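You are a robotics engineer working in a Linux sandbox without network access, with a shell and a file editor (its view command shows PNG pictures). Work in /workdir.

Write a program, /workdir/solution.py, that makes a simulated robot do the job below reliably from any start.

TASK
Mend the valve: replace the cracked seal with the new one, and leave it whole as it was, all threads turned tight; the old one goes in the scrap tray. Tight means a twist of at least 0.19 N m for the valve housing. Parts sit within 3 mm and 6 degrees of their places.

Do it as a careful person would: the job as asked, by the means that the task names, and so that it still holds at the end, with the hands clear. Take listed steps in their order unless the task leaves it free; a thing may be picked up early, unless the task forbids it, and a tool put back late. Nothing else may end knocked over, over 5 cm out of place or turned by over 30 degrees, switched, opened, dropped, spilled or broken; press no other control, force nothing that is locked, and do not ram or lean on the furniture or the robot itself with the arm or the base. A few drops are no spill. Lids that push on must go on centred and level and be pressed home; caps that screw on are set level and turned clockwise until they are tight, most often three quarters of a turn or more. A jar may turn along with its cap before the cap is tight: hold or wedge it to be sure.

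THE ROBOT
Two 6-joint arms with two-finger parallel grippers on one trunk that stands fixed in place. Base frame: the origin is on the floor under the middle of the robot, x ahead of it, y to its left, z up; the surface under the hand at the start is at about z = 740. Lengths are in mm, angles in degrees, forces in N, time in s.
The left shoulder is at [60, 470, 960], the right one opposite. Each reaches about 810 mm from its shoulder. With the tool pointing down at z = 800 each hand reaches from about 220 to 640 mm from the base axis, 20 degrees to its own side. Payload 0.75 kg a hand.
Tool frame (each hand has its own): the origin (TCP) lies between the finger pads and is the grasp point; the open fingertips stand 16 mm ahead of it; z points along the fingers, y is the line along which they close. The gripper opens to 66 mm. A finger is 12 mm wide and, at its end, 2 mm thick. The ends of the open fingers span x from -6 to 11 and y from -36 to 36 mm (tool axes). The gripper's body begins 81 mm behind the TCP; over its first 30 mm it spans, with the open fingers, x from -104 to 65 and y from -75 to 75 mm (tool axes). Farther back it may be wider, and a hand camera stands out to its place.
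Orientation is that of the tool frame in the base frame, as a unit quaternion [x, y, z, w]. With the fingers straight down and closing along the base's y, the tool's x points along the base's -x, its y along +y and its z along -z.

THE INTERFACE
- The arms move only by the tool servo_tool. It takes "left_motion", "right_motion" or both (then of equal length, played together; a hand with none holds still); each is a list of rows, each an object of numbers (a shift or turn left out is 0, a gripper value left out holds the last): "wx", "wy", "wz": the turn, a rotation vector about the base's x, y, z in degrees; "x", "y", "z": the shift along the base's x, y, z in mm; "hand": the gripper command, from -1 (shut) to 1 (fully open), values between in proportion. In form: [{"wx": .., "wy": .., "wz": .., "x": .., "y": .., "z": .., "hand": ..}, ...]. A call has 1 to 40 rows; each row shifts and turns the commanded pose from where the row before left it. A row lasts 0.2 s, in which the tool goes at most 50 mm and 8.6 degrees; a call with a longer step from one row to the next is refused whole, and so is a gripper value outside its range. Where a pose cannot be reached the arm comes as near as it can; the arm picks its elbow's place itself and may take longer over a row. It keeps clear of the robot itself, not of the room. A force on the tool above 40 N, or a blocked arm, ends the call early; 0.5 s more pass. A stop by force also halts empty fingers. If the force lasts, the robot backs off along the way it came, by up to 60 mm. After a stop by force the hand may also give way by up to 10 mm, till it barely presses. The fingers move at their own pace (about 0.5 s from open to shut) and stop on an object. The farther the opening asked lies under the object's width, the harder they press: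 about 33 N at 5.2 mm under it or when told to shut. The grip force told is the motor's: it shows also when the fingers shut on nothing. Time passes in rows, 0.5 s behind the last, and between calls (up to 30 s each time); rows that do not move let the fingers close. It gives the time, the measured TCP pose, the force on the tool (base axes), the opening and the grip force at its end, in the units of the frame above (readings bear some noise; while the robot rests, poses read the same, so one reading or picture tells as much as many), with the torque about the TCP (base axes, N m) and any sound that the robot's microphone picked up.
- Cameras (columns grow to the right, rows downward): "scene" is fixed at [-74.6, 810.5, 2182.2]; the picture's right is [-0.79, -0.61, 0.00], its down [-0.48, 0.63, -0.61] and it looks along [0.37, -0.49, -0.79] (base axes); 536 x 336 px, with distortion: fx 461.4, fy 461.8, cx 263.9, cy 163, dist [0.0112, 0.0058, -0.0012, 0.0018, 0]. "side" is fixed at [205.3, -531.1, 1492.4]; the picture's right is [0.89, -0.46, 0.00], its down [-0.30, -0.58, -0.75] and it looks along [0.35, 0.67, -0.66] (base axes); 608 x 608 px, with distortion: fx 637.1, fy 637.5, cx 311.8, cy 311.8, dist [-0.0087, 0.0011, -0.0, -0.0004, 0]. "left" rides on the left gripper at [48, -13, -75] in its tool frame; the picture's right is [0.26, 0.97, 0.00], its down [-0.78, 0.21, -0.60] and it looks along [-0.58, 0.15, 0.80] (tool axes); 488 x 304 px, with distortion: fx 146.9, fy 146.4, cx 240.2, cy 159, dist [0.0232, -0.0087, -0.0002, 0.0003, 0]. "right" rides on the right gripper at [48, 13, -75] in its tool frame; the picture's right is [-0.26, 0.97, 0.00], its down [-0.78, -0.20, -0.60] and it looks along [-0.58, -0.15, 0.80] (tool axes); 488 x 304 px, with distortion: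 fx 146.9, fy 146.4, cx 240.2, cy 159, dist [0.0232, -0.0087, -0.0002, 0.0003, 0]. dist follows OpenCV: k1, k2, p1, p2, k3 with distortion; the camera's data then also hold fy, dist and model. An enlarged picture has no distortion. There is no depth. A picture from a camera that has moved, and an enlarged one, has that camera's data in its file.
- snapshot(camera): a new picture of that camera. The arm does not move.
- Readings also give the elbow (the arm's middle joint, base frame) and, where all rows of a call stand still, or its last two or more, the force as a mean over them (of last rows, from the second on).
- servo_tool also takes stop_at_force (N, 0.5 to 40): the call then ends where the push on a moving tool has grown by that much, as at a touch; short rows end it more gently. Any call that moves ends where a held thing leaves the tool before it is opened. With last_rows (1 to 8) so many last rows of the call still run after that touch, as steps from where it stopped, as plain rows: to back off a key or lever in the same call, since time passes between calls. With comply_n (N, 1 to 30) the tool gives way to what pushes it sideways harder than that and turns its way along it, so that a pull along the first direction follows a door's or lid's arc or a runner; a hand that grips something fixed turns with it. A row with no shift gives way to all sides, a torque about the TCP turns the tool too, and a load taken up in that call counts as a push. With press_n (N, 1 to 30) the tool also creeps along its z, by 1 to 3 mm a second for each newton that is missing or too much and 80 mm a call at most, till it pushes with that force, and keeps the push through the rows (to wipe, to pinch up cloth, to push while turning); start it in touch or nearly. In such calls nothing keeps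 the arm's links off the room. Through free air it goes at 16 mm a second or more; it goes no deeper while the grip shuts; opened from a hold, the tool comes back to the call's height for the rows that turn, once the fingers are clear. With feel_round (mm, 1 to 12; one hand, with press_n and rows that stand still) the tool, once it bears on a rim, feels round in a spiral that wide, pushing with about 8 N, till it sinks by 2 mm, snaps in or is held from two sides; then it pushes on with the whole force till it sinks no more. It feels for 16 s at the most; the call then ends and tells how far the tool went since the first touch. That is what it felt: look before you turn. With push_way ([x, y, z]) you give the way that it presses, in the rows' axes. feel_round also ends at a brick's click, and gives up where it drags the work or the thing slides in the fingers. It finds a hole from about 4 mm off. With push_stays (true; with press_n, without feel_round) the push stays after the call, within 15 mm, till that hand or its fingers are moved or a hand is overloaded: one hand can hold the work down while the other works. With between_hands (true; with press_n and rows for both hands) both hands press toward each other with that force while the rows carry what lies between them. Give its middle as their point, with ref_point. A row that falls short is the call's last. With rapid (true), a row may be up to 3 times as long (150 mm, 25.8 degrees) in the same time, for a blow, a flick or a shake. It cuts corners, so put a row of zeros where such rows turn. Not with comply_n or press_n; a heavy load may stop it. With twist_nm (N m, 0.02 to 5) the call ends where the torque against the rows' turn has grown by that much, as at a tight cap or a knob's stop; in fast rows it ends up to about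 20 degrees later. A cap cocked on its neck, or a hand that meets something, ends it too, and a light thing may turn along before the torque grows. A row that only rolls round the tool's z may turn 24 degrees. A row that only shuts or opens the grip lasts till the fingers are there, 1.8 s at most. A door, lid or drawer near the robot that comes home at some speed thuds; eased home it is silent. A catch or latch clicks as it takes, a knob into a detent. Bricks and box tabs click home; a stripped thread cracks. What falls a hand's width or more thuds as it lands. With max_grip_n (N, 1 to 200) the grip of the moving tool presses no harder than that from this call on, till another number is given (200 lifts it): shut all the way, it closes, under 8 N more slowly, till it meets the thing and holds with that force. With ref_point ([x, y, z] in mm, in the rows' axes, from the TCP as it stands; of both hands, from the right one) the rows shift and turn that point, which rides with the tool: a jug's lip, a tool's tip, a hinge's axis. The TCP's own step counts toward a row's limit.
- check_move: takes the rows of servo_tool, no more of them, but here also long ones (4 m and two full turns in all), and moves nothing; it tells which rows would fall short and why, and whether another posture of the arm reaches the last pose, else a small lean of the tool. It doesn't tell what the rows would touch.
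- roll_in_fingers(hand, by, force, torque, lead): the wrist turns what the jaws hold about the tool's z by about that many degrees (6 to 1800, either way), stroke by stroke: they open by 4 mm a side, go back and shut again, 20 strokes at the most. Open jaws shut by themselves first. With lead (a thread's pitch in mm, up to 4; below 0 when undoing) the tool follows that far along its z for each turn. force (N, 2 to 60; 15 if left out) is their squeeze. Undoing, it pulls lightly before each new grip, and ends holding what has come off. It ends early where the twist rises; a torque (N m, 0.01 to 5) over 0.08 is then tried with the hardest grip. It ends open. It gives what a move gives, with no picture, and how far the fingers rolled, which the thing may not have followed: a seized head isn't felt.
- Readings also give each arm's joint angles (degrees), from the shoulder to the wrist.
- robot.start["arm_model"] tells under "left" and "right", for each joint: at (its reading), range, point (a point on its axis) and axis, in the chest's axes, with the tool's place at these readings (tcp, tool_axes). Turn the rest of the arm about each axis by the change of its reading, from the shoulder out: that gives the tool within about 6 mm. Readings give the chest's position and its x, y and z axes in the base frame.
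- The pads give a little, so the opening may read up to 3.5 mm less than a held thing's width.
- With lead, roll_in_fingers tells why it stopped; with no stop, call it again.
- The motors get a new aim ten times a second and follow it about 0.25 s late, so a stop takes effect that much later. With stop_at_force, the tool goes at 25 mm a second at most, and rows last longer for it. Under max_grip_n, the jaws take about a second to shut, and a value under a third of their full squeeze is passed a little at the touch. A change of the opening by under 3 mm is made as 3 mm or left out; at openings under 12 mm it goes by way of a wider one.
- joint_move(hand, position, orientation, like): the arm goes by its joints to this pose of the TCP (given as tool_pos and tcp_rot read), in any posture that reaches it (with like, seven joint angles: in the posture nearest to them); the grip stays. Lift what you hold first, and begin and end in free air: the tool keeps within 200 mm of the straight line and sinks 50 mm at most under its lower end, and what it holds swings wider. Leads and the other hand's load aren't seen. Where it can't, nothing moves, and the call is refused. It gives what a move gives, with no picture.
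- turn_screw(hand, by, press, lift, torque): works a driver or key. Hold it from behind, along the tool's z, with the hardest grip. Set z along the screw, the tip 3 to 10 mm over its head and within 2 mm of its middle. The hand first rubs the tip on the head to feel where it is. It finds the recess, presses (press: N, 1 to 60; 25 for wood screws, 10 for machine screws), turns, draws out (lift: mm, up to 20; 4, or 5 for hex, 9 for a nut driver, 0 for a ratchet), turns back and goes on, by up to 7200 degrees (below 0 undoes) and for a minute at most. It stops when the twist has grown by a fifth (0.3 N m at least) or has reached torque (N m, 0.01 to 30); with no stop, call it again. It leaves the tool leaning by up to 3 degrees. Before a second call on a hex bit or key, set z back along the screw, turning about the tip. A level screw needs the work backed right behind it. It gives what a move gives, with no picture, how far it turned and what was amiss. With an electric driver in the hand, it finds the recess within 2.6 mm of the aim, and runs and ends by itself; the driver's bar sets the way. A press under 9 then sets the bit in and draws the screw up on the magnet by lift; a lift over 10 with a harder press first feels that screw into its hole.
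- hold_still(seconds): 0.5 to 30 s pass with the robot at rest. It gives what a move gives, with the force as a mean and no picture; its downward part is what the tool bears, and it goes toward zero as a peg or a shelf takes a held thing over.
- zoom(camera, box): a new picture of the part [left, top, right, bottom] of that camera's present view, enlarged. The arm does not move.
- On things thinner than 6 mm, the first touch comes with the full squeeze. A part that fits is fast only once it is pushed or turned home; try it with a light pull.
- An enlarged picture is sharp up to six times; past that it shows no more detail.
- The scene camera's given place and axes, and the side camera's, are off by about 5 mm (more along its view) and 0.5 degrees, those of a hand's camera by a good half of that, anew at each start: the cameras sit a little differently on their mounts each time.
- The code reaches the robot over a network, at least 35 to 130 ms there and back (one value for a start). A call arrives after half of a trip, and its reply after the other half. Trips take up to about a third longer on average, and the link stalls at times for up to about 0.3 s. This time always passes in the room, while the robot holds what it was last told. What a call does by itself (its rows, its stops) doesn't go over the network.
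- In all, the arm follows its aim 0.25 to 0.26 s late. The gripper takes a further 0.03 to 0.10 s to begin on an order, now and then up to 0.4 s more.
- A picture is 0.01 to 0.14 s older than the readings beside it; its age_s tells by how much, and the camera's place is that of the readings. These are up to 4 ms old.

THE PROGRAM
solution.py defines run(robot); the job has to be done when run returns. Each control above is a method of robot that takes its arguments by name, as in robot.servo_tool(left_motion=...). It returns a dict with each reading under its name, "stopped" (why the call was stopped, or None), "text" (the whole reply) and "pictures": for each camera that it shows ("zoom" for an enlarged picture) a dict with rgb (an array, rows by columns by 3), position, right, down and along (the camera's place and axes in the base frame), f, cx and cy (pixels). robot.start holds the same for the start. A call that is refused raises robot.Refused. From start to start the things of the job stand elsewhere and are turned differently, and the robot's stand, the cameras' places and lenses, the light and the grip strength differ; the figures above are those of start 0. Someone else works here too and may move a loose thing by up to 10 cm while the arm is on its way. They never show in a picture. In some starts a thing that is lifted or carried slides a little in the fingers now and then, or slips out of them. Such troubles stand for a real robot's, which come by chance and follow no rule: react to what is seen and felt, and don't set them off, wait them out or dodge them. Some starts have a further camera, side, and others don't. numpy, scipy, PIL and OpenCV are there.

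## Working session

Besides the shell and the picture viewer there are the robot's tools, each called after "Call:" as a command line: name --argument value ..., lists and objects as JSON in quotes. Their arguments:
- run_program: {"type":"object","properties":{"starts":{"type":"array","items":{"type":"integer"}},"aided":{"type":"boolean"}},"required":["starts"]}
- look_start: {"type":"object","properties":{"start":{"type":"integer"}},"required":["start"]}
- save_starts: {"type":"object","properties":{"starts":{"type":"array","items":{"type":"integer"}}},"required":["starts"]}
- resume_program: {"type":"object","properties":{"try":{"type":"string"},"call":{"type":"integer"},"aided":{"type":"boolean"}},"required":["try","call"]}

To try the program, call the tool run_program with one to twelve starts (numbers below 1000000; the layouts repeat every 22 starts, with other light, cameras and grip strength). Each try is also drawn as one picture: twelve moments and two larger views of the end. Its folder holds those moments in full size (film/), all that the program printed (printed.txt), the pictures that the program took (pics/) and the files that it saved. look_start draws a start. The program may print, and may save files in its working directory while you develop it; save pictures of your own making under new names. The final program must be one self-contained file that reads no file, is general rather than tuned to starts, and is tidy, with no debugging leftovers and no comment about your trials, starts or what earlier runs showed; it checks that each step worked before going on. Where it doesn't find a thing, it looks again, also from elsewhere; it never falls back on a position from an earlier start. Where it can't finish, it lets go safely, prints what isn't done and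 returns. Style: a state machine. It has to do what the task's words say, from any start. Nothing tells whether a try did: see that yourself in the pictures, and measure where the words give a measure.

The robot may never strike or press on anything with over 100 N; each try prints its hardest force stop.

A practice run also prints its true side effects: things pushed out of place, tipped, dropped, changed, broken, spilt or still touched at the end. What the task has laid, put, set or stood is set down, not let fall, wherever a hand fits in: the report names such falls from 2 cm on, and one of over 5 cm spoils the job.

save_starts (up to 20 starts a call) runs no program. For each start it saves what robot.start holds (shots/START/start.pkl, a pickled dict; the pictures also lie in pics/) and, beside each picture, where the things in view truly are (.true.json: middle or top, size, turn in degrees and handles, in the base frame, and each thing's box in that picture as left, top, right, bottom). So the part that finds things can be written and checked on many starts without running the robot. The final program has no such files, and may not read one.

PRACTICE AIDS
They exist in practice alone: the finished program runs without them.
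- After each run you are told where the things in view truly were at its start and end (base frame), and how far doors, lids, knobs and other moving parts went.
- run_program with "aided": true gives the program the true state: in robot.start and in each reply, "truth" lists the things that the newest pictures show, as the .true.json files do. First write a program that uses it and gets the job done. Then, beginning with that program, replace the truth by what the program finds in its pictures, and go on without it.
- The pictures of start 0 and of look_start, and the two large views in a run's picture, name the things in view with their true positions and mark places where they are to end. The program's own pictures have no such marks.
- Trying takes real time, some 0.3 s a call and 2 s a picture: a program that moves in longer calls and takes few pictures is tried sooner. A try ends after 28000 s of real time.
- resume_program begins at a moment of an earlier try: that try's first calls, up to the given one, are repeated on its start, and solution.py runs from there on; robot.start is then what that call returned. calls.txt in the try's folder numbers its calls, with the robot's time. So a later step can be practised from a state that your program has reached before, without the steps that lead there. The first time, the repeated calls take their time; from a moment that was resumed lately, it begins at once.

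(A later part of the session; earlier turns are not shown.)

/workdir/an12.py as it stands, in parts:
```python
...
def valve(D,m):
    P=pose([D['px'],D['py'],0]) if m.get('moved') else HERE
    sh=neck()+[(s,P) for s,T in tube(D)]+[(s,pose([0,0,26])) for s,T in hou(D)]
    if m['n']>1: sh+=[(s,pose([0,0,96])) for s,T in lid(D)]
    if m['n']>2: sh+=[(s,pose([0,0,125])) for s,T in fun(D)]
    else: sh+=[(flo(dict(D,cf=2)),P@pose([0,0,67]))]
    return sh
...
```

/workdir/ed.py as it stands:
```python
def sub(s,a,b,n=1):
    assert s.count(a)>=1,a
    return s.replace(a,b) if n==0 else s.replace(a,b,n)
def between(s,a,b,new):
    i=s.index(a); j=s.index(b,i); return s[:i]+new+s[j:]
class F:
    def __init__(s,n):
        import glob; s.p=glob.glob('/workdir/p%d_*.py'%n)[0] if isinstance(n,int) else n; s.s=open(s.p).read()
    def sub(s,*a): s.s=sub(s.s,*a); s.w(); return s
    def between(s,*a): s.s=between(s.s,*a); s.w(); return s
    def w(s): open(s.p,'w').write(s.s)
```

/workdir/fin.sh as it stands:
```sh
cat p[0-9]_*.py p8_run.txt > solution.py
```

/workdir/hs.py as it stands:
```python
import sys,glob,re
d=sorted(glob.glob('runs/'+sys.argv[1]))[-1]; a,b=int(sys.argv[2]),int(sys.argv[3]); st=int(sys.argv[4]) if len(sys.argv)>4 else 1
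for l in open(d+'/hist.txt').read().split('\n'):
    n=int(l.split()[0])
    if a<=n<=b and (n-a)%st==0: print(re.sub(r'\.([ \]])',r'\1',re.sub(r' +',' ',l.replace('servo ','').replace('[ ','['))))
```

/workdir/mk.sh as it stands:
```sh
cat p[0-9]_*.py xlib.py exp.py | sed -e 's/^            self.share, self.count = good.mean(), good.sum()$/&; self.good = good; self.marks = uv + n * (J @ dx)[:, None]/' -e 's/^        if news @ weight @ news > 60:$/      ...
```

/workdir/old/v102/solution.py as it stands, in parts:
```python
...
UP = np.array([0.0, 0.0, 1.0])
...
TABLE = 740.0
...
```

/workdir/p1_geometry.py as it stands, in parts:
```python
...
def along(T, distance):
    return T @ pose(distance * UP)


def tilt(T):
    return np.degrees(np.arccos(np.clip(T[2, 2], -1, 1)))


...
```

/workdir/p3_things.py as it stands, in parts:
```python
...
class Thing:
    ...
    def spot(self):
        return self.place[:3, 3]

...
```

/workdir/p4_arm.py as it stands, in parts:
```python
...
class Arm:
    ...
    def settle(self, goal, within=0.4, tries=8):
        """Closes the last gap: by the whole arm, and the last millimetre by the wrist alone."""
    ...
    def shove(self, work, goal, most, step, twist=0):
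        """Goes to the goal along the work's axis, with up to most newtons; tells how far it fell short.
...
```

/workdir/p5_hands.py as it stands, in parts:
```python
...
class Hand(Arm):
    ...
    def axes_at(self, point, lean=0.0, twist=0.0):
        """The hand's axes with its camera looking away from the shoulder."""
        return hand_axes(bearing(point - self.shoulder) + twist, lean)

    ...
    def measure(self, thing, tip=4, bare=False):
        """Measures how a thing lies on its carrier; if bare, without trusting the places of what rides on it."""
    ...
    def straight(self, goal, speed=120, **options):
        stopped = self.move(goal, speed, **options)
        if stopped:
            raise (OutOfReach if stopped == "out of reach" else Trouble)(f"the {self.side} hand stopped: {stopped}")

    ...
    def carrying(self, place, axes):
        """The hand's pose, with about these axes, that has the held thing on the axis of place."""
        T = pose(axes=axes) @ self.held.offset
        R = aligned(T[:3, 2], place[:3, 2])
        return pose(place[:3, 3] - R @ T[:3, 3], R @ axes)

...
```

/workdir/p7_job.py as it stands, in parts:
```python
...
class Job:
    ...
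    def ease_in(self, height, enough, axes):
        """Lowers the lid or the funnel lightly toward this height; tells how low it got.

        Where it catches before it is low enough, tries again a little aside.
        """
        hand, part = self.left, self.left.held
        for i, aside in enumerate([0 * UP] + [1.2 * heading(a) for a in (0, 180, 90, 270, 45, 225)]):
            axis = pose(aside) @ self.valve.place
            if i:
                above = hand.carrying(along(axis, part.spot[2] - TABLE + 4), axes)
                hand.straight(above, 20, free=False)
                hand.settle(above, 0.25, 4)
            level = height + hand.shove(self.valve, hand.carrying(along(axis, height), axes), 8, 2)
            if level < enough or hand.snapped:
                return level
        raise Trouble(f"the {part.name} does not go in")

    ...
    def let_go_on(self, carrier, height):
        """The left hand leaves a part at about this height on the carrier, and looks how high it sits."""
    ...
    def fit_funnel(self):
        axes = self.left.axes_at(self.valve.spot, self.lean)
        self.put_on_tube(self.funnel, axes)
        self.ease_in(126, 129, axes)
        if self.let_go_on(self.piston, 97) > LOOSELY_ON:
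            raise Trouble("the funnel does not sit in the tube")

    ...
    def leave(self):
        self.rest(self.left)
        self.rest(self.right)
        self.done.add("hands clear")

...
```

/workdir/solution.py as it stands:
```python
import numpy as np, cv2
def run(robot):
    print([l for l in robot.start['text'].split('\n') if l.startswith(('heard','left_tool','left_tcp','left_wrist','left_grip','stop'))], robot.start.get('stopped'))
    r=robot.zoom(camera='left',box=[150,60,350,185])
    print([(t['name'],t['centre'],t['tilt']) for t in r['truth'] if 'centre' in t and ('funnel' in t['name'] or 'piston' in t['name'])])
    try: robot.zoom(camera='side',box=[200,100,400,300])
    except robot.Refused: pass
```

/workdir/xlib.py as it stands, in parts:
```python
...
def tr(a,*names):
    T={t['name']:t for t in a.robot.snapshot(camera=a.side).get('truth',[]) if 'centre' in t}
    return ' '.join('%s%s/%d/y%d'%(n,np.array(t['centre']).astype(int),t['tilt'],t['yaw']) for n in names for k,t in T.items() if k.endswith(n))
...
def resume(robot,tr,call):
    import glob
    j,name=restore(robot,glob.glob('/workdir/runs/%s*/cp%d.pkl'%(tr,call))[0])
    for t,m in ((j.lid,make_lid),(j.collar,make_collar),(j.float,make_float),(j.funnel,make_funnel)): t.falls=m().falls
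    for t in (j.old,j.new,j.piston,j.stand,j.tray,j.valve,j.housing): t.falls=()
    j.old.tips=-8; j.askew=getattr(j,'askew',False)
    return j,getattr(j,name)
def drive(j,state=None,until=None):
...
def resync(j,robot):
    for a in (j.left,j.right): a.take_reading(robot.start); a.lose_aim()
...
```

View /workdir/pics/b.png

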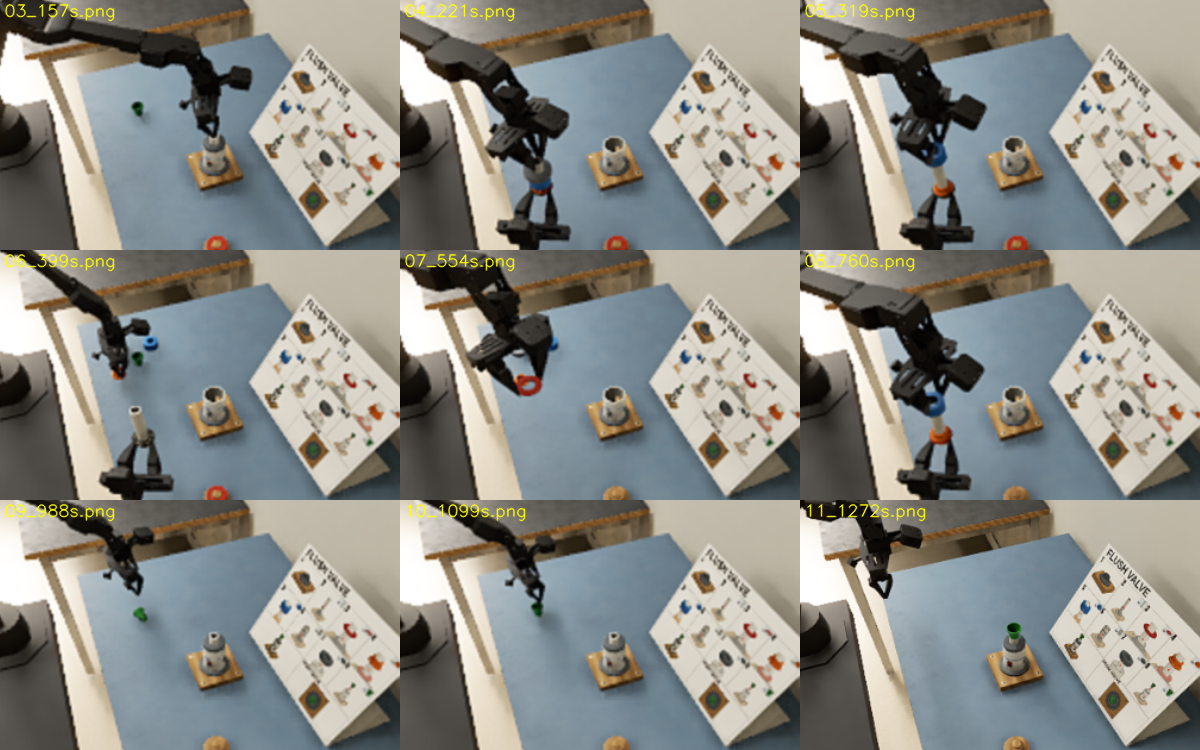

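```bash
cd /workdir; printf 'def run(robot):\n    pass\n' > solution.py; python3 hs.py 103_start110 257 268 | cut -c1-62; python3 hs.py 103_start110 314 326 | cut -c1-62;  python3 hs.py 103_start110 407 420 | cut -c1-62; python3 hs.py 103_start110 468 472 | cut -c1-62
```

```text
257 t606.0 [356.1 135.1 310.5] F[-1 1 -3] w66.0 | [349.8 120.7
258 t611.4 [363.3 496.1 302 ] F[-3 -1 -7] w66.0 | [349.7 120.7
259 t617.9 [361.9 497.3 76.3] F[-5 -1 -3] w66.0 | [349.7 120.7
261 t620.0 [361.9 497.7 46.4] F[-3 0 -3] w66.0 | [349.6 120.7 
263 t622.8 [361 496.8 27 ] F[2 -1 -4] w66.0 | [349.6 120.9 175
264 t624.8 [360.2 497.2 21.2] F[2 1 -3] w66.0 | [349.6 121 175
265 t627.1 [360.8 496.4 21.5] F[-1 -1 0] w32.7 | [349.6 121 17
266 t629.8 [363.2 496.3 48.7] F[1 0 -0] w32.7 | [349.6 121 175
267 t637.0 [362.2 495.8 310 ] F[-4 1 -3] w32.7 | [349.6 121 17
268 t644.6 [384 100.1 308.3] F[-5 6 -4] w32.7 | [349.7 120.9 1
315 t705.1 [489.7 617.7 302 ] F[9 3 4] w65.7 | [349.1 120.7 17
316 t711.4 [486.5 618.5 86 ] F[-7 -2 -2] w65.7 | [349.1 120.6 
318 t714.9 [488 617.3 55.2] F[-11 -4 -1] w65.7 | [349.1 120.5 
320 t717.9 [486 617.4 26.8] F[4 -0 -0] w65.7 | [349.1 120.5 17
321 t719.6 [487.2 618.6 26.9] F[-3 -2 -1] w65.7 | [349.1 120.5
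322 t721.0 [487.3 618.7 27 ] F[-2 -1 -1] w65.7 | [349.1 120.5 
323 t722.5 [487.4 618.7 27.1] F[-2 -0 -2] w65.7 | [349.1 120.5
324 t723.9 [486.3 617.7 27.6] F[-9 -5 -2] w65.7 | [349.1 120.5
325 t725.3 [487.5 618.6 27.3] F[7 3 -1] w65.7 | [349.1 120.5 1
326 t726.7 [486.4 617.8 27.6] F[-9 -4 -0] w65.7 | [349.1 120.6
408 t881.6 [384.7 626.2 167.5] F[1 0 0] w65.7 | [335.3 -274.6 
409 t885.1 [383 626.3 74.1] F[0 -1 -4] w65.7 | [335.3 -274.6 2
411 t888.4 [382.3 626.7 46 ] F[-1 -1 -5] w65.7 | [335.3 -274.6
413 t891.0 [381.5 627.5 27.2] F[-2 -2 -5] w65.7 | [335.3 -274.
414 t892.5 [382.8 628.1 27.8] F[0 -1 -3] w65.7 | [335.3 -274.6
415 t893.9 [382.9 628.1 27.8] F[-3 -1 -2] w65.7 | [335.3 -274.
416 t895.3 [382.4 627.4 27.9] F[-4 -4 -3] w65.7 | [335.3 -274.
417 t897.3 [383 628.7 22.8] F[-0 1 -2] w65.7 | [335.1 -274.4 2
418 t899.7 [383.2 628.6 23 ] F[0 0 -1] w57.4 | [335.1 -274.4 2
419 t902.3 [384.3 629.2 49.6] F[4 0 -2] w57.4 | [335.1 -274.4 
420 t906.6 [384.9 628 175.7] F[2 2 0] w57.4 | [335.1 -274.4 23
468 t971.6 [572.7 261.6 174 ] F[5 -3 1] w39.9 | [334.9 -274.6 
469 t973.4 [572.7 261.6 174.3] F[-13 5 -4] w66.0 | [334.9 -274
470 t978.7 [428.9 549.9 165.9] F[4 -0 1] w66.0 | [334.9 -274.6
471 t981.8 [423 548.1 95.8] F[-1 1 -2] w66.0 | [334.9 -274.6 2
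```

Call:
resume_program --try "103_start110" --call 407 --aided true

```text
start 110: the program ran to its end; ended at 875 s after 0 calls; force stops 0; side effects: none; picture: runs/114_start110/film.png
truly, at the start (base frame, mm): valve piston middle [570.0, 260.0, 822.0], turned -90.0 degrees; new seal middle [489.0, 21.0, 762.0], turned -112.0 degrees; valve housing middle [570.0, 260.0, 804.0], turned -90.0 degrees; housing lid middle [570.0, 260.0, 845.0], turned -90.0 degrees; overflow funnel middle [570.0, 260.0, 884.0], turned -90.0 degrees; cracked seal middle [570.0, 260.0, 789.0], turned -90.0 degrees; scrap top [570.0, -230.0, 744.0], turned -90.0 degrees; seal stand middle [489.0, 21.0, 753.0], turned -112.0 degrees; scrap tray middle [570.0, -230.0, 752.0], turned -90.0 degrees
truly, at the end (base frame, mm): valve piston middle [570.0, 260.0, 822.0], turned -97.0 degrees; new seal middle [570.0, 259.0, 789.0], turned -107.0 degrees; valve float middle [570.0, 260.0, 819.0], turned -121.0 degrees; valve housing middle [570.0, 260.0, 804.0], turned -90.0 degrees; housing lid middle [381.0, 627.0, 749.0], turned -65.0 degrees; overflow funnel middle [429.0, 527.0, 754.0], turned -19.0 degrees; cracked seal middle [328.0, -4.0, 742.0], turned -145.0 degrees; scrap top [570.0, -230.0, 744.0], turned -90.0 degrees; leaflet middle [824.0, 149.0, 873.0], turned -87.0 degrees; seal stand middle [488.0, 21.0, 753.0], turned -112.0 degrees; scrap tray middle [570.0, -230.0, 752.0], turned -90.0 degrees
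```

Call:
resume_program --try "103_start110" --call 314 --aided true

```text
start 110: the program ran to its end; ended at 698 s after 0 calls; force stops 0; side effects: fv piston is still touched; picture: runs/115_start110/film.png
truly, at the start (base frame, mm): valve piston middle [570.0, 260.0, 822.0], turned -90.0 degrees; new seal middle [489.0, 21.0, 762.0], turned -112.0 degrees; valve housing middle [570.0, 260.0, 804.0], turned -90.0 degrees; housing lid middle [570.0, 260.0, 845.0], turned -90.0 degrees; overflow funnel middle [570.0, 260.0, 884.0], turned -90.0 degrees; cracked seal middle [570.0, 260.0, 789.0], turned -90.0 degrees; scrap top [570.0, -230.0, 744.0], turned -90.0 degrees; seal stand middle [489.0, 21.0, 753.0], turned -112.0 degrees; scrap tray middle [570.0, -230.0, 752.0], turned -90.0 degrees
truly, at the end (base frame, mm): valve piston middle [354.0, 129.0, 959.0], turned -123.0 degrees; new seal middle [354.0, 129.0, 928.0], turned -132.0 degrees; backing collar middle [354.0, 129.0, 938.0], turned -144.0 degrees; valve float middle [482.0, 619.0, 752.0], turned -78.0 degrees; valve housing middle [570.0, 260.0, 804.0], turned -90.0 degrees; housing lid middle [381.0, 627.0, 749.0], turned -65.0 degrees; overflow funnel middle [429.0, 527.0, 754.0], turned -19.0 degrees; cracked seal middle [328.0, -4.0, 742.0], turned -145.0 degrees; scrap top [570.0, -230.0, 744.0], turned -90.0 degrees; seal stand middle [488.0, 21.0, 753.0], turned -112.0 degrees; scrap tray middle [570.0, -230.0, 752.0], turned -90.0 degrees
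```

Call:
resume_program --try "103_start110" --call 199 --aided true

```text
start 110: the program ran to its end; ended at 499 s after 0 calls; force stops 0; side effects: fv worn is still touched; fv piston is still touched; picture: runs/116_start110/film.png
truly, at the start (base frame, mm): valve piston middle [570.0, 260.0, 822.0], turned -90.0 degrees; new seal middle [489.0, 21.0, 762.0], turned -112.0 degrees; valve housing middle [570.0, 260.0, 804.0], turned -90.0 degrees; housing lid middle [570.0, 260.0, 845.0], turned -90.0 degrees; overflow funnel middle [570.0, 260.0, 884.0], turned -90.0 degrees; cracked seal middle [570.0, 260.0, 789.0], turned -90.0 degrees; scrap top [570.0, -230.0, 744.0], turned -90.0 degrees; seal stand middle [489.0, 21.0, 753.0], turned -112.0 degrees; scrap tray middle [570.0, -230.0, 752.0], turned -90.0 degrees
truly, at the end (base frame, mm): valve piston middle [356.0, 128.0, 962.0], turned -122.0 degrees; new seal middle [489.0, 21.0, 762.0], turned -112.0 degrees; valve housing middle [570.0, 260.0, 804.0], turned -90.0 degrees; housing lid middle [381.0, 627.0, 749.0], turned -65.0 degrees; overflow funnel middle [424.0, 549.0, 759.0], turned -59.0 degrees; cracked seal middle [355.0, 133.0, 1034.0], turned -100.0 degrees; scrap top [570.0, -230.0, 744.0], turned -90.0 degrees; seal stand middle [489.0, 21.0, 753.0], turned -112.0 degrees; scrap tray middle [570.0, -230.0, 752.0], turned -90.0 degrees
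```

```bash
cd /workdir; python3 hs.py 103_start110 140 152 | cut -c1-62; sed -n '/park call 140/,/strip call 168/p' runs/103_start110/full.txt | cut -c1-150; grep -n "funnel" runs/103_start110/full.txt | head -6 | cut -c1-150
```

```text
141 t385.4 [357.8 132.6 307.4] F[6 -9 6] w32.7 | [352.2 115.8 
142 t392.4 [356 495.7 307 ] F[-1 0 -5] w32.7 | [352.1 115.8 17
143 t399.4 [358.5 497.3 50.9] F[1 0 -4] w32.7 | [352.1 115.8 1
145 t402.2 [354.9 497.7 26.3] F[1 1 -2] w32.7 | [352 116 175.8
146 t404.4 [360.4 497.2 21.2] F[1 -0 4] w32.7 | [352 116.1 175
147 t405.8 [360.6 497.2 21.2] F[3 -0 1] w53.8 | [352 116.1 175
148 t408.2 [363.9 497.2 58.3] F[2 2 -1] w53.8 | [352 116.1 175
149 t409.6 [363.8 496.9 58.3] F[2 1 0] w65.7 | [352 116.1 175.
151 t416.9 [363.6 494.8 305.4] F[-2 0 -3] w65.7 | [352 116.1 1
152 t422.4 [356.1 137.4 310.8] F[-8 8 -8] w65.7 | [352 116.1 1
== park call 140 t 383.4
   #27 l collar 0.91 n297 [ 0.4  0.  -0.2  0.4 -0.2] err [ 7.9  3.3 -0.4] tilt 0.7/1
   #28 l collar 0.91 n257 [ 0.6 -0.1 -0.4  0.1  0.4] err [ 8.4  2.9 -0.4] tilt 0.4/0
== strip call 150 t 409.6
   #29 l piston 0.92 n217 [ 0.8  0.   0.2 -0.1 -0.4] err [4.7 3.2 0.3] tilt 3.7/3
   close cracked seal at [ 0.2 -0.3  0.2] -> [ 0.3 -0.1  0.2] w 48.5 F [ 2.4 -3.6  1.4] [ 6.6 -8.3  2.7]
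   shove 6 calls, short -1.4 F [-0.6  0.6 -2. ] work moved [0.4 0.3 1.8]
   #30 l piston 0.98 n134 [-0.8 -0.5 -0.1 -0.7  0.3] err [4.2 2.5 0.4] tilt 3.9/4
   gauge cracked seal True 27.5 err [ 3.9  3.1 -0.1] tilt 3.9/3
== strip call 168 t 450.5
11:== pull_funnel call 26 t 98.2
13:   close funnel at [ 1.7 -0.9 22.2] -> [ 2.7 -1.1 22.4] w 33.7 F [-6.2  2.5 -2.3] [-3.9  0.8 -0.4]
16:   #9 l funnel 0.72 n122 [-1.5  0.6  5.3  0.7  0.5] err [4.7 1.1 1.7] tilt 1.2/1
18:   #10 l funnel 0.78 n166 [ 0.7 -0.  -0.3  0.  -0.2] err [ 8.2  1.6 -0.8] tilt 0.1/1
19:   #11 l funnel 0.73 n193 [ 0.3 -0.1 -1.1 -0.4  0.5] err [ 8.5  1.5 -1.1] tilt 0.6/0
116:== fit_funnel call 469 t 973.4
```

Call:
resume_program --try "103_start110" --call 263 --aided true

```text
start 110: the program ran to its end; ended at 623 s after 0 calls; force stops 0; side effects: fv piston is still touched; picture: runs/117_start110/film.png
truly, at the start (base frame, mm): valve piston middle [570.0, 260.0, 822.0], turned -90.0 degrees; new seal middle [489.0, 21.0, 762.0], turned -112.0 degrees; valve housing middle [570.0, 260.0, 804.0], turned -90.0 degrees; housing lid middle [570.0, 260.0, 845.0], turned -90.0 degrees; overflow funnel middle [570.0, 260.0, 884.0], turned -90.0 degrees; cracked seal middle [570.0, 260.0, 789.0], turned -90.0 degrees; scrap top [570.0, -230.0, 744.0], turned -90.0 degrees; seal stand middle [489.0, 21.0, 753.0], turned -112.0 degrees; scrap tray middle [570.0, -230.0, 752.0], turned -90.0 degrees
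truly, at the end (base frame, mm): valve piston middle [355.0, 130.0, 958.0], turned -123.0 degrees; new seal middle [355.0, 129.0, 996.0], turned -131.0 degrees; backing collar middle [356.0, 497.0, 748.0], turned -89.0 degrees; valve float middle [482.0, 619.0, 752.0], turned -78.0 degrees; valve housing middle [570.0, 260.0, 804.0], turned -90.0 degrees; housing lid middle [381.0, 627.0, 749.0], turned -65.0 degrees; overflow funnel middle [429.0, 527.0, 754.0], turned -19.0 degrees; cracked seal middle [328.0, -4.0, 742.0], turned -145.0 degrees; scrap top [570.0, -230.0, 744.0], turned -90.0 degrees; seal stand middle [488.0, 21.0, 753.0], turned -112.0 degrees; scrap tray middle [570.0, -230.0, 752.0], turned -90.0 degrees
```

```bash
cd /workdir; cat solution.py; sed -n '/thread_collar call 257/,/thread_float/p' runs/103_start110/full.txt | cut -c1-150; python3 hs.py 103_start110 199 225 | cut -c1-100
```

```text
def run(robot):
    pass
== thread_collar call 257 t 606.0
   #40 l collar 0.90 n212 [-0.   0.  -0.1  0.1  0.4] err [ 8.6  2.6 -0.1] tilt 0.4/0
   #41 l collar 0.91 n286 [-0.1  0.2  0.2 -0.   0.2] err [8.6 2.7 0.2] tilt 0.2/0
   close collar at [-0.9  0.2  5.9] -> [-0.2 -0.6  6.1] w 32.7 F [ 2.1  0.9 -3. ] [-1.  -1.1  0.5]
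   #42 l collar 0.84 n275 [-0.6  0.2  0.6 -0.3 -0.2] err [3.9 2.8 0.1] tilt 0.4/0
   #43 l piston 0.69 n163 [-0.8  0.2 -0.9  0.  -0. ] err [ 3.9  2.7 -1.5] tilt 0.6/0
   shove 32 calls, short 0.3 F [-3.8  4.6 -2.5] work moved [-0.2 -0.2 -1.4]
   #44 l piston 1.00 n131 [-0.3 -0.5  1.  -0.3  0. ] err [4.2 3.3 0. ] tilt 0.7/1
   gauge collar True 24.7 err [4.5 3.3 0.7] tilt 0.7/1
== thread_float call 314 t 697.7
200 t501.3 [358.5 140.9 314.9] F[-1 2 -4] w48.5 | [352.2 116.6 180.7] F[-1 -3 -0] w30.4
201 t510.0 [358.5 140.9 316.3] F[1 0 -2] w48.5 | [502 -330.5 203.6] F[-2 1 0] w30.4
202 t516.1 [330.6 1.7 39.9] F[1 1 1] w48.5 | [502.1 -330.5 203.6] F[-0 -1 -0] w30.4
204 t518.6 [330.3 1.5 20.9] F[-1 0 0] w48.5 | [502.2 -330.5 203.5] F[-0 0 0] w30.4
205 t520.9 [331.9 -1.2 17.5] F[ 6 -10 4] w48.5 | [502.2 -330.6 203.5] F[0 -0 0] w30.4
206 t522.7 [330.3 -2.1 17.6] F[ 6 -11 1] w59.4 | [502.2 -330.6 203.5] F[-1 -0 0] w30.4
207 t524.9 [329.7 -1 38.8] F[ 8 -15 -3] w59.4 | [502.3 -330.6 203.4] F[-1 -1 -1] w30.4
208 t526.5 [329.8 -0.8 38.8] F[4 -4 1] w65.3 | [502.3 -330.7 203.4] F[-1 0 0] w30.4
210 t528.9 [329.4 0.3 54 ] F[1 -3 -3] w65.3 | [502.3 -330.7 203.4] F[-1 0 1] w30.4
211 t532.3 [493.2 25.5 91.7] F[-16 16 -2] w65.3 | [502.3 -330.7 203.4] F[-1 0 -0] w30.4
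213 t534.2 [490.1 25.2 85.6] F[-5 4 0] w65.3 | [502.3 -330.7 203.3] F[0 0 0] w30.4
215 t536.3 [489.9 27.7 53.9] F[-13 14 -0] w65.3 | [502.3 -330.8 203.3] F[-1 -0 -0] w30.4
217 t538.7 [489.9 26.5 35.5] F[10 -11 1] w65.3 | [502.4 -330.8 203.3] F[0 0 -1] w30.4
218 t540.5 [489.5 27.1 28.5] F[6 -6 -1] w65.3 | [502.4 -330.8 203.3] F[-0 0 1] w30.4
219 t542.9 [489.9 26.8 28.5] F[10 -11 0] w48.5 | [502.4 -330.8 203.3] F[1 -1 -0] w30.4
220 t545.6 [488.6 28.4 47.1] F[-2 2 -3] w48.5 | [502.4 -330.8 203.3] F[0 0 -1] w30.4
221 t547.4 [487.9 29.5 51.4] F[15 -14 -2] w48.5 | [502.4 -330.8 203.2] F[0 0 0] w30.4
222 t553.9 [354.7 135.2 347.4] F[-0 1 -2] w48.5 | [502.4 -330.8 203.2] F[-0 0 -1] w30.4
223 t562.6 [354.7 134.9 348.4] F[0 -1 -1] w48.5 | [349.2 120.3 172 ] F[-1 -1 -2] w30.4
224 t565.0 [374.6 94.4 298.4] F[3 -1 0] w48.5 | [349.4 120.3 172.3] F[-2 0 -2] w30.4
225 t566.6 [375.4 93.9 291.2] F[-6 6 -6] w48.5 | [349.5 120.3 172.5] F[0 -1 -2] w30.4
```

Call:
resume_program --try "103_start110" --call 259 --aided true

```text
start 110: the program ran to its end; ended at 618 s after 0 calls; force stops 0; side effects: fv piston is still touched; picture: runs/118_start110/film.png
truly, at the start (base frame, mm): valve piston middle [570.0, 260.0, 822.0], turned -90.0 degrees; new seal middle [489.0, 21.0, 762.0], turned -112.0 degrees; valve housing middle [570.0, 260.0, 804.0], turned -90.0 degrees; housing lid middle [570.0, 260.0, 845.0], turned -90.0 degrees; overflow funnel middle [570.0, 260.0, 884.0], turned -90.0 degrees; cracked seal middle [570.0, 260.0, 789.0], turned -90.0 degrees; scrap top [570.0, -230.0, 744.0], turned -90.0 degrees; seal stand middle [489.0, 21.0, 753.0], turned -112.0 degrees; scrap tray middle [570.0, -230.0, 752.0], turned -90.0 degrees
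truly, at the end (base frame, mm): valve piston middle [355.0, 130.0, 958.0], turned -123.0 degrees; new seal middle [355.0, 129.0, 996.0], turned -131.0 degrees; backing collar middle [356.0, 497.0, 748.0], turned -89.0 degrees; valve float middle [482.0, 619.0, 752.0], turned -78.0 degrees; valve housing middle [570.0, 260.0, 804.0], turned -90.0 degrees; housing lid middle [381.0, 627.0, 749.0], turned -65.0 degrees; overflow funnel middle [429.0, 527.0, 754.0], turned -19.0 degrees; cracked seal middle [328.0, -4.0, 742.0], turned -145.0 degrees; scrap top [570.0, -230.0, 744.0], turned -90.0 degrees; seal stand middle [488.0, 21.0, 753.0], turned -112.0 degrees; scrap tray middle [570.0, -230.0, 752.0], turned -90.0 degrees
```

```bash
cd /workdir; python3 - <<'E'
from ed import *
f=F(7)
f.sub('''toward this height; tells how low it got.

        Where it catches before it is low enough, tries again a little aside.
''','''toward this height, and looks how low it got.

        Where it catches before it is low enough, tries again, and then a little aside.
''')
f.sub("enumerate([0 * UP] + [1.2","enumerate([0 * UP] * 2 + [1.2")
f.sub('''            level = height + hand.shove(self.valve, hand.carrying(along(axis, height), axes), 8, 2)
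''','''            hand.shove(self.valve, hand.carrying(along(axis, height), axes), 8, 2)
            hand.measure(part)
            level = part.spot[2] - TABLE
''')
f.sub("self.ease_in(126, 129, axes)","self.ease_in(126, 130, axes)")
E
cat > exp.py <<'E'
def test(robot):
    j,st=resume(robot,'103_start110',556); resync(j,robot); h=j.left; f=j.funnel
    f.leave(h,along(j.valve.place,131)); h.grip=33.0; h.measure(f)
    print('>> held',f.spot,tilt(f.place),tr(h,'funnel'))
    axes=h.axes_at(j.valve.spot,j.lean)
    a=h.carrying(along(j.valve.place,f.spot[2]-TABLE+4),axes); h.straight(a,20,free=False); h.settle(a,0.25,4)
    print('>> level',j.ease_in(126,130,axes),tr(h,'funnel'))
    print('>> let go',j.let_go_on(j.piston,97)); drive(j,None,'tighten_housing')
E
sh mk.sh
```

```text
(no output)
```

Call:
resume_program --try "102_start110" --call 519 --aided true

```text
start 110: the program ran to its end; ended at 1108 s after 52 calls; force stops 0; side effects: none; picture: runs/119_start110/film.png
truly, at the start (base frame, mm): valve piston middle [570.0, 260.0, 822.0], turned -90.0 degrees; new seal middle [489.0, 21.0, 762.0], turned -112.0 degrees; valve housing middle [570.0, 260.0, 804.0], turned -90.0 degrees; housing lid middle [570.0, 260.0, 845.0], turned -90.0 degrees; overflow funnel middle [570.0, 260.0, 884.0], turned -90.0 degrees; cracked seal middle [570.0, 260.0, 789.0], turned -90.0 degrees; scrap top [570.0, -230.0, 744.0], turned -90.0 degrees; seal stand middle [489.0, 21.0, 753.0], turned -112.0 degrees; scrap tray middle [570.0, -230.0, 752.0], turned -90.0 degrees
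truly, at the end (base frame, mm): valve piston middle [570.0, 260.0, 822.0], turned -94.0 degrees; new seal middle [569.0, 261.0, 789.0], turned -105.0 degrees; valve housing middle [570.0, 260.0, 804.0], turned -90.0 degrees; housing lid middle [570.0, 260.0, 845.0], turned -113.0 degrees; overflow funnel middle [570.0, 260.0, 884.0], turned -92.0 degrees; cracked seal middle [328.0, -3.0, 742.0], turned -143.0 degrees; scrap top [570.0, -230.0, 744.0], turned -90.0 degrees; leaflet middle [824.0, 149.0, 873.0], turned -87.0 degrees; seal stand middle [489.0, 21.0, 753.0], turned -112.0 degrees; scrap tray middle [570.0, -230.0, 752.0], turned -90.0 degrees
>> held [578.83 259.51 875.01] 6.803805921166088 funnel[571 260 893]/8/y-93
>> level 127.06561783762857 funnel[571 259 885]/1/y-93
>> let go 97.89542399317938
== tighten_housing call 608 t 1107.6
END ok
```

Call:
resume_program --try "102_start110" --call 603 --aided true

```text
start 110: the program ran to its end; ended at 1225 s after 71 calls; force stops 0; side effects: none; picture: runs/120_start110/film.png
truly, at the start (base frame, mm): valve piston middle [570.0, 260.0, 822.0], turned -90.0 degrees; new seal middle [489.0, 21.0, 762.0], turned -112.0 degrees; valve housing middle [570.0, 260.0, 804.0], turned -90.0 degrees; housing lid middle [570.0, 260.0, 845.0], turned -90.0 degrees; overflow funnel middle [570.0, 260.0, 884.0], turned -90.0 degrees; cracked seal middle [570.0, 260.0, 789.0], turned -90.0 degrees; scrap top [570.0, -230.0, 744.0], turned -90.0 degrees; seal stand middle [489.0, 21.0, 753.0], turned -112.0 degrees; scrap tray middle [570.0, -230.0, 752.0], turned -90.0 degrees
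truly, at the end (base frame, mm): valve piston middle [570.0, 260.0, 822.0], turned -93.0 degrees; new seal middle [569.0, 260.0, 789.0], turned -104.0 degrees; valve housing middle [570.0, 260.0, 804.0], turned -90.0 degrees; housing lid middle [570.0, 260.0, 845.0], turned -113.0 degrees; overflow funnel middle [570.0, 260.0, 884.0], turned -92.0 degrees; cracked seal middle [328.0, -3.0, 742.0], turned -143.0 degrees; scrap top [570.0, -230.0, 744.0], turned -90.0 degrees; leaflet middle [824.0, 149.0, 873.0], turned -87.0 degrees; seal stand middle [489.0, 21.0, 753.0], turned -112.0 degrees; scrap tray middle [570.0, -230.0, 752.0], turned -90.0 degrees
>> held [582.56 263.47 876.18] 12.11643172750757 funnel[573 262 894]/13/y-93
>> level 127.4757591556405 funnel[571 260 886]/1/y-93
>> let go 97.34481411644845
== tighten_housing call 627 t 1224.8
END ok
```

```bash
cd /workdir; for d in $(ls -d runs/*_start110 | tail -2); do echo $d; cut -c1-150 $d/full.txt; done
```

```text
runs/119_start110
   #0 l funnel 0.76 n117 [ 3.2 -0.9  4.  -2.5 -6.3] err [5.7 0.3 0.9] tilt 6.8/8
>> held [578.83 259.51 875.01] 6.803805921166088 funnel[571 260 893]/8/y-93
   shove 20 calls, short 0.7 F [-1.4  1.7 -0.9] work moved [0. 0. 0.]
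   #1 l funnel 0.82 n175 [-0.6 -0.   0.4  0.4  1.1] err [4.9 1.1 1.1] tilt 1.2/1
>> level 127.06561783762857 funnel[571 259 885]/1/y-93
   #2 l valve 0.92 n302 [-0.3  0.1 -0.2 -0.  -0.1] err [ 5.2  0.6 -0.2] tilt 0.1/0
   gauge funnel True 97.9 err [6.6 0.4 0.9] tilt 0.0/0
>> let go 97.89542399317938
== press_funnel call 588 t 1081.8
   #3 l valve 0.92 n311 [ 0.5 -0.2 -0.4 -0.  -0.1] err [ 5.9  0.3 -0.4] tilt 0.1/0
   ! call 605 servo_tool ['heard: snap']  
   shove 13 calls, short 12.8 F [13.7 -6.2  5.3] work moved [0. 0. 0.]
== tighten_housing call 608 t 1107.6
runs/120_start110
   #0 l funnel 0.34 n54 [ 4.7 -0.1  2.1 -0.7 -6.6] err [ 5.1 -1.4 -2.1] tilt 6.6/13
   #1 l funnel 0.74 n98 [  7.    3.    5.2   3.1 -11.7] err [5.7 0.5 0.8] tilt 12.1/13
>> held [582.56 263.47 876.18] 12.11643172750757 funnel[573 262 894]/13/y-93
   shove 15 calls, short 5.2 F [ 1.1 -0.3  1. ] work moved [0. 0. 0.]
   #2 l funnel 0.76 n119 [ 2.9 -1.4  4.  -2.8 -5. ] err [4.8 0.9 0.5] tilt 5.8/7
   shove 17 calls, short 0.5 F [ 2.7 -0.6  1.6] work moved [0. 0. 0.]
   #3 l funnel 0.86 n167 [-1.4  0.5 -0.   0.6  1.6] err [5.  0.1 0.5] tilt 1.3/1
>> level 127.4757591556405 funnel[571 260 886]/1/y-93
   #4 l valve 0.96 n364 [-0.2 -0.2  0.  -0.1 -0. ] err [5.3 0.3 0. ] tilt 0.1/0
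   gauge funnel True 97.3 err [5.6 0.4 0.3] tilt 0.0/0
>> let go 97.34481411644845
== press_funnel call 606 t 1198.1
   #5 l valve 0.93 n317 [-0.1  0.1 -0.5 -0.  -0. ] err [ 5.4  0.5 -0.5] tilt 0.0/0
   ! call 624 servo_tool ['heard: snap']  
   shove 13 calls, short 13.2 F [-9.3  4.5 -5.2] work moved [0. 0. 0.]
== tighten_housing call 627 t 1224.8
```

```bash
cd /workdir; grep -n "def ease_in" -A20 p7_job.py; sh fin.sh; python3 -c "import solution; print(solution.run)"; awk 'length>120' solution.py; grep -n -E "open\(|pickle|truth" solution.py; mkdir -p old/v121; cp p[0-9]_* solution.py old/v121/
```

```text
136:    def ease_in(self, height, enough, axes):
137-        """Lowers the lid or the funnel lightly toward this height, and looks how low it got.
138-
139-        Where it catches before it is low enough, tries again, and then a little aside.
140-        """
141-        hand, part = self.left, self.left.held
142-        for i, aside in enumerate([0 * UP] * 2 + [1.2 * heading(a) for a in (0, 180, 90, 270, 45, 225)]):
143-            axis = pose(aside) @ self.valve.place
144-            if i:
145-                above = hand.carrying(along(axis, part.spot[2] - TABLE + 4), axes)
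146-                hand.straight(above, 20, free=False)
147-                hand.settle(above, 0.25, 4)
148-            hand.shove(self.valve, hand.carrying(along(axis, height), axes), 8, 2)
149-            hand.measure(part)
150-            level = part.spot[2] - TABLE
151-            if level < enough or hand.snapped:
152-                return level
153-        raise Trouble(f"the {part.name} does not go in")
154-
155-    def press_on(self, part, width, depth, most):
156-        """Presses on a part in the valve with the fingertips this far apart, up to depth below its top."""
<function run at 0x7f5b17302c00>
```

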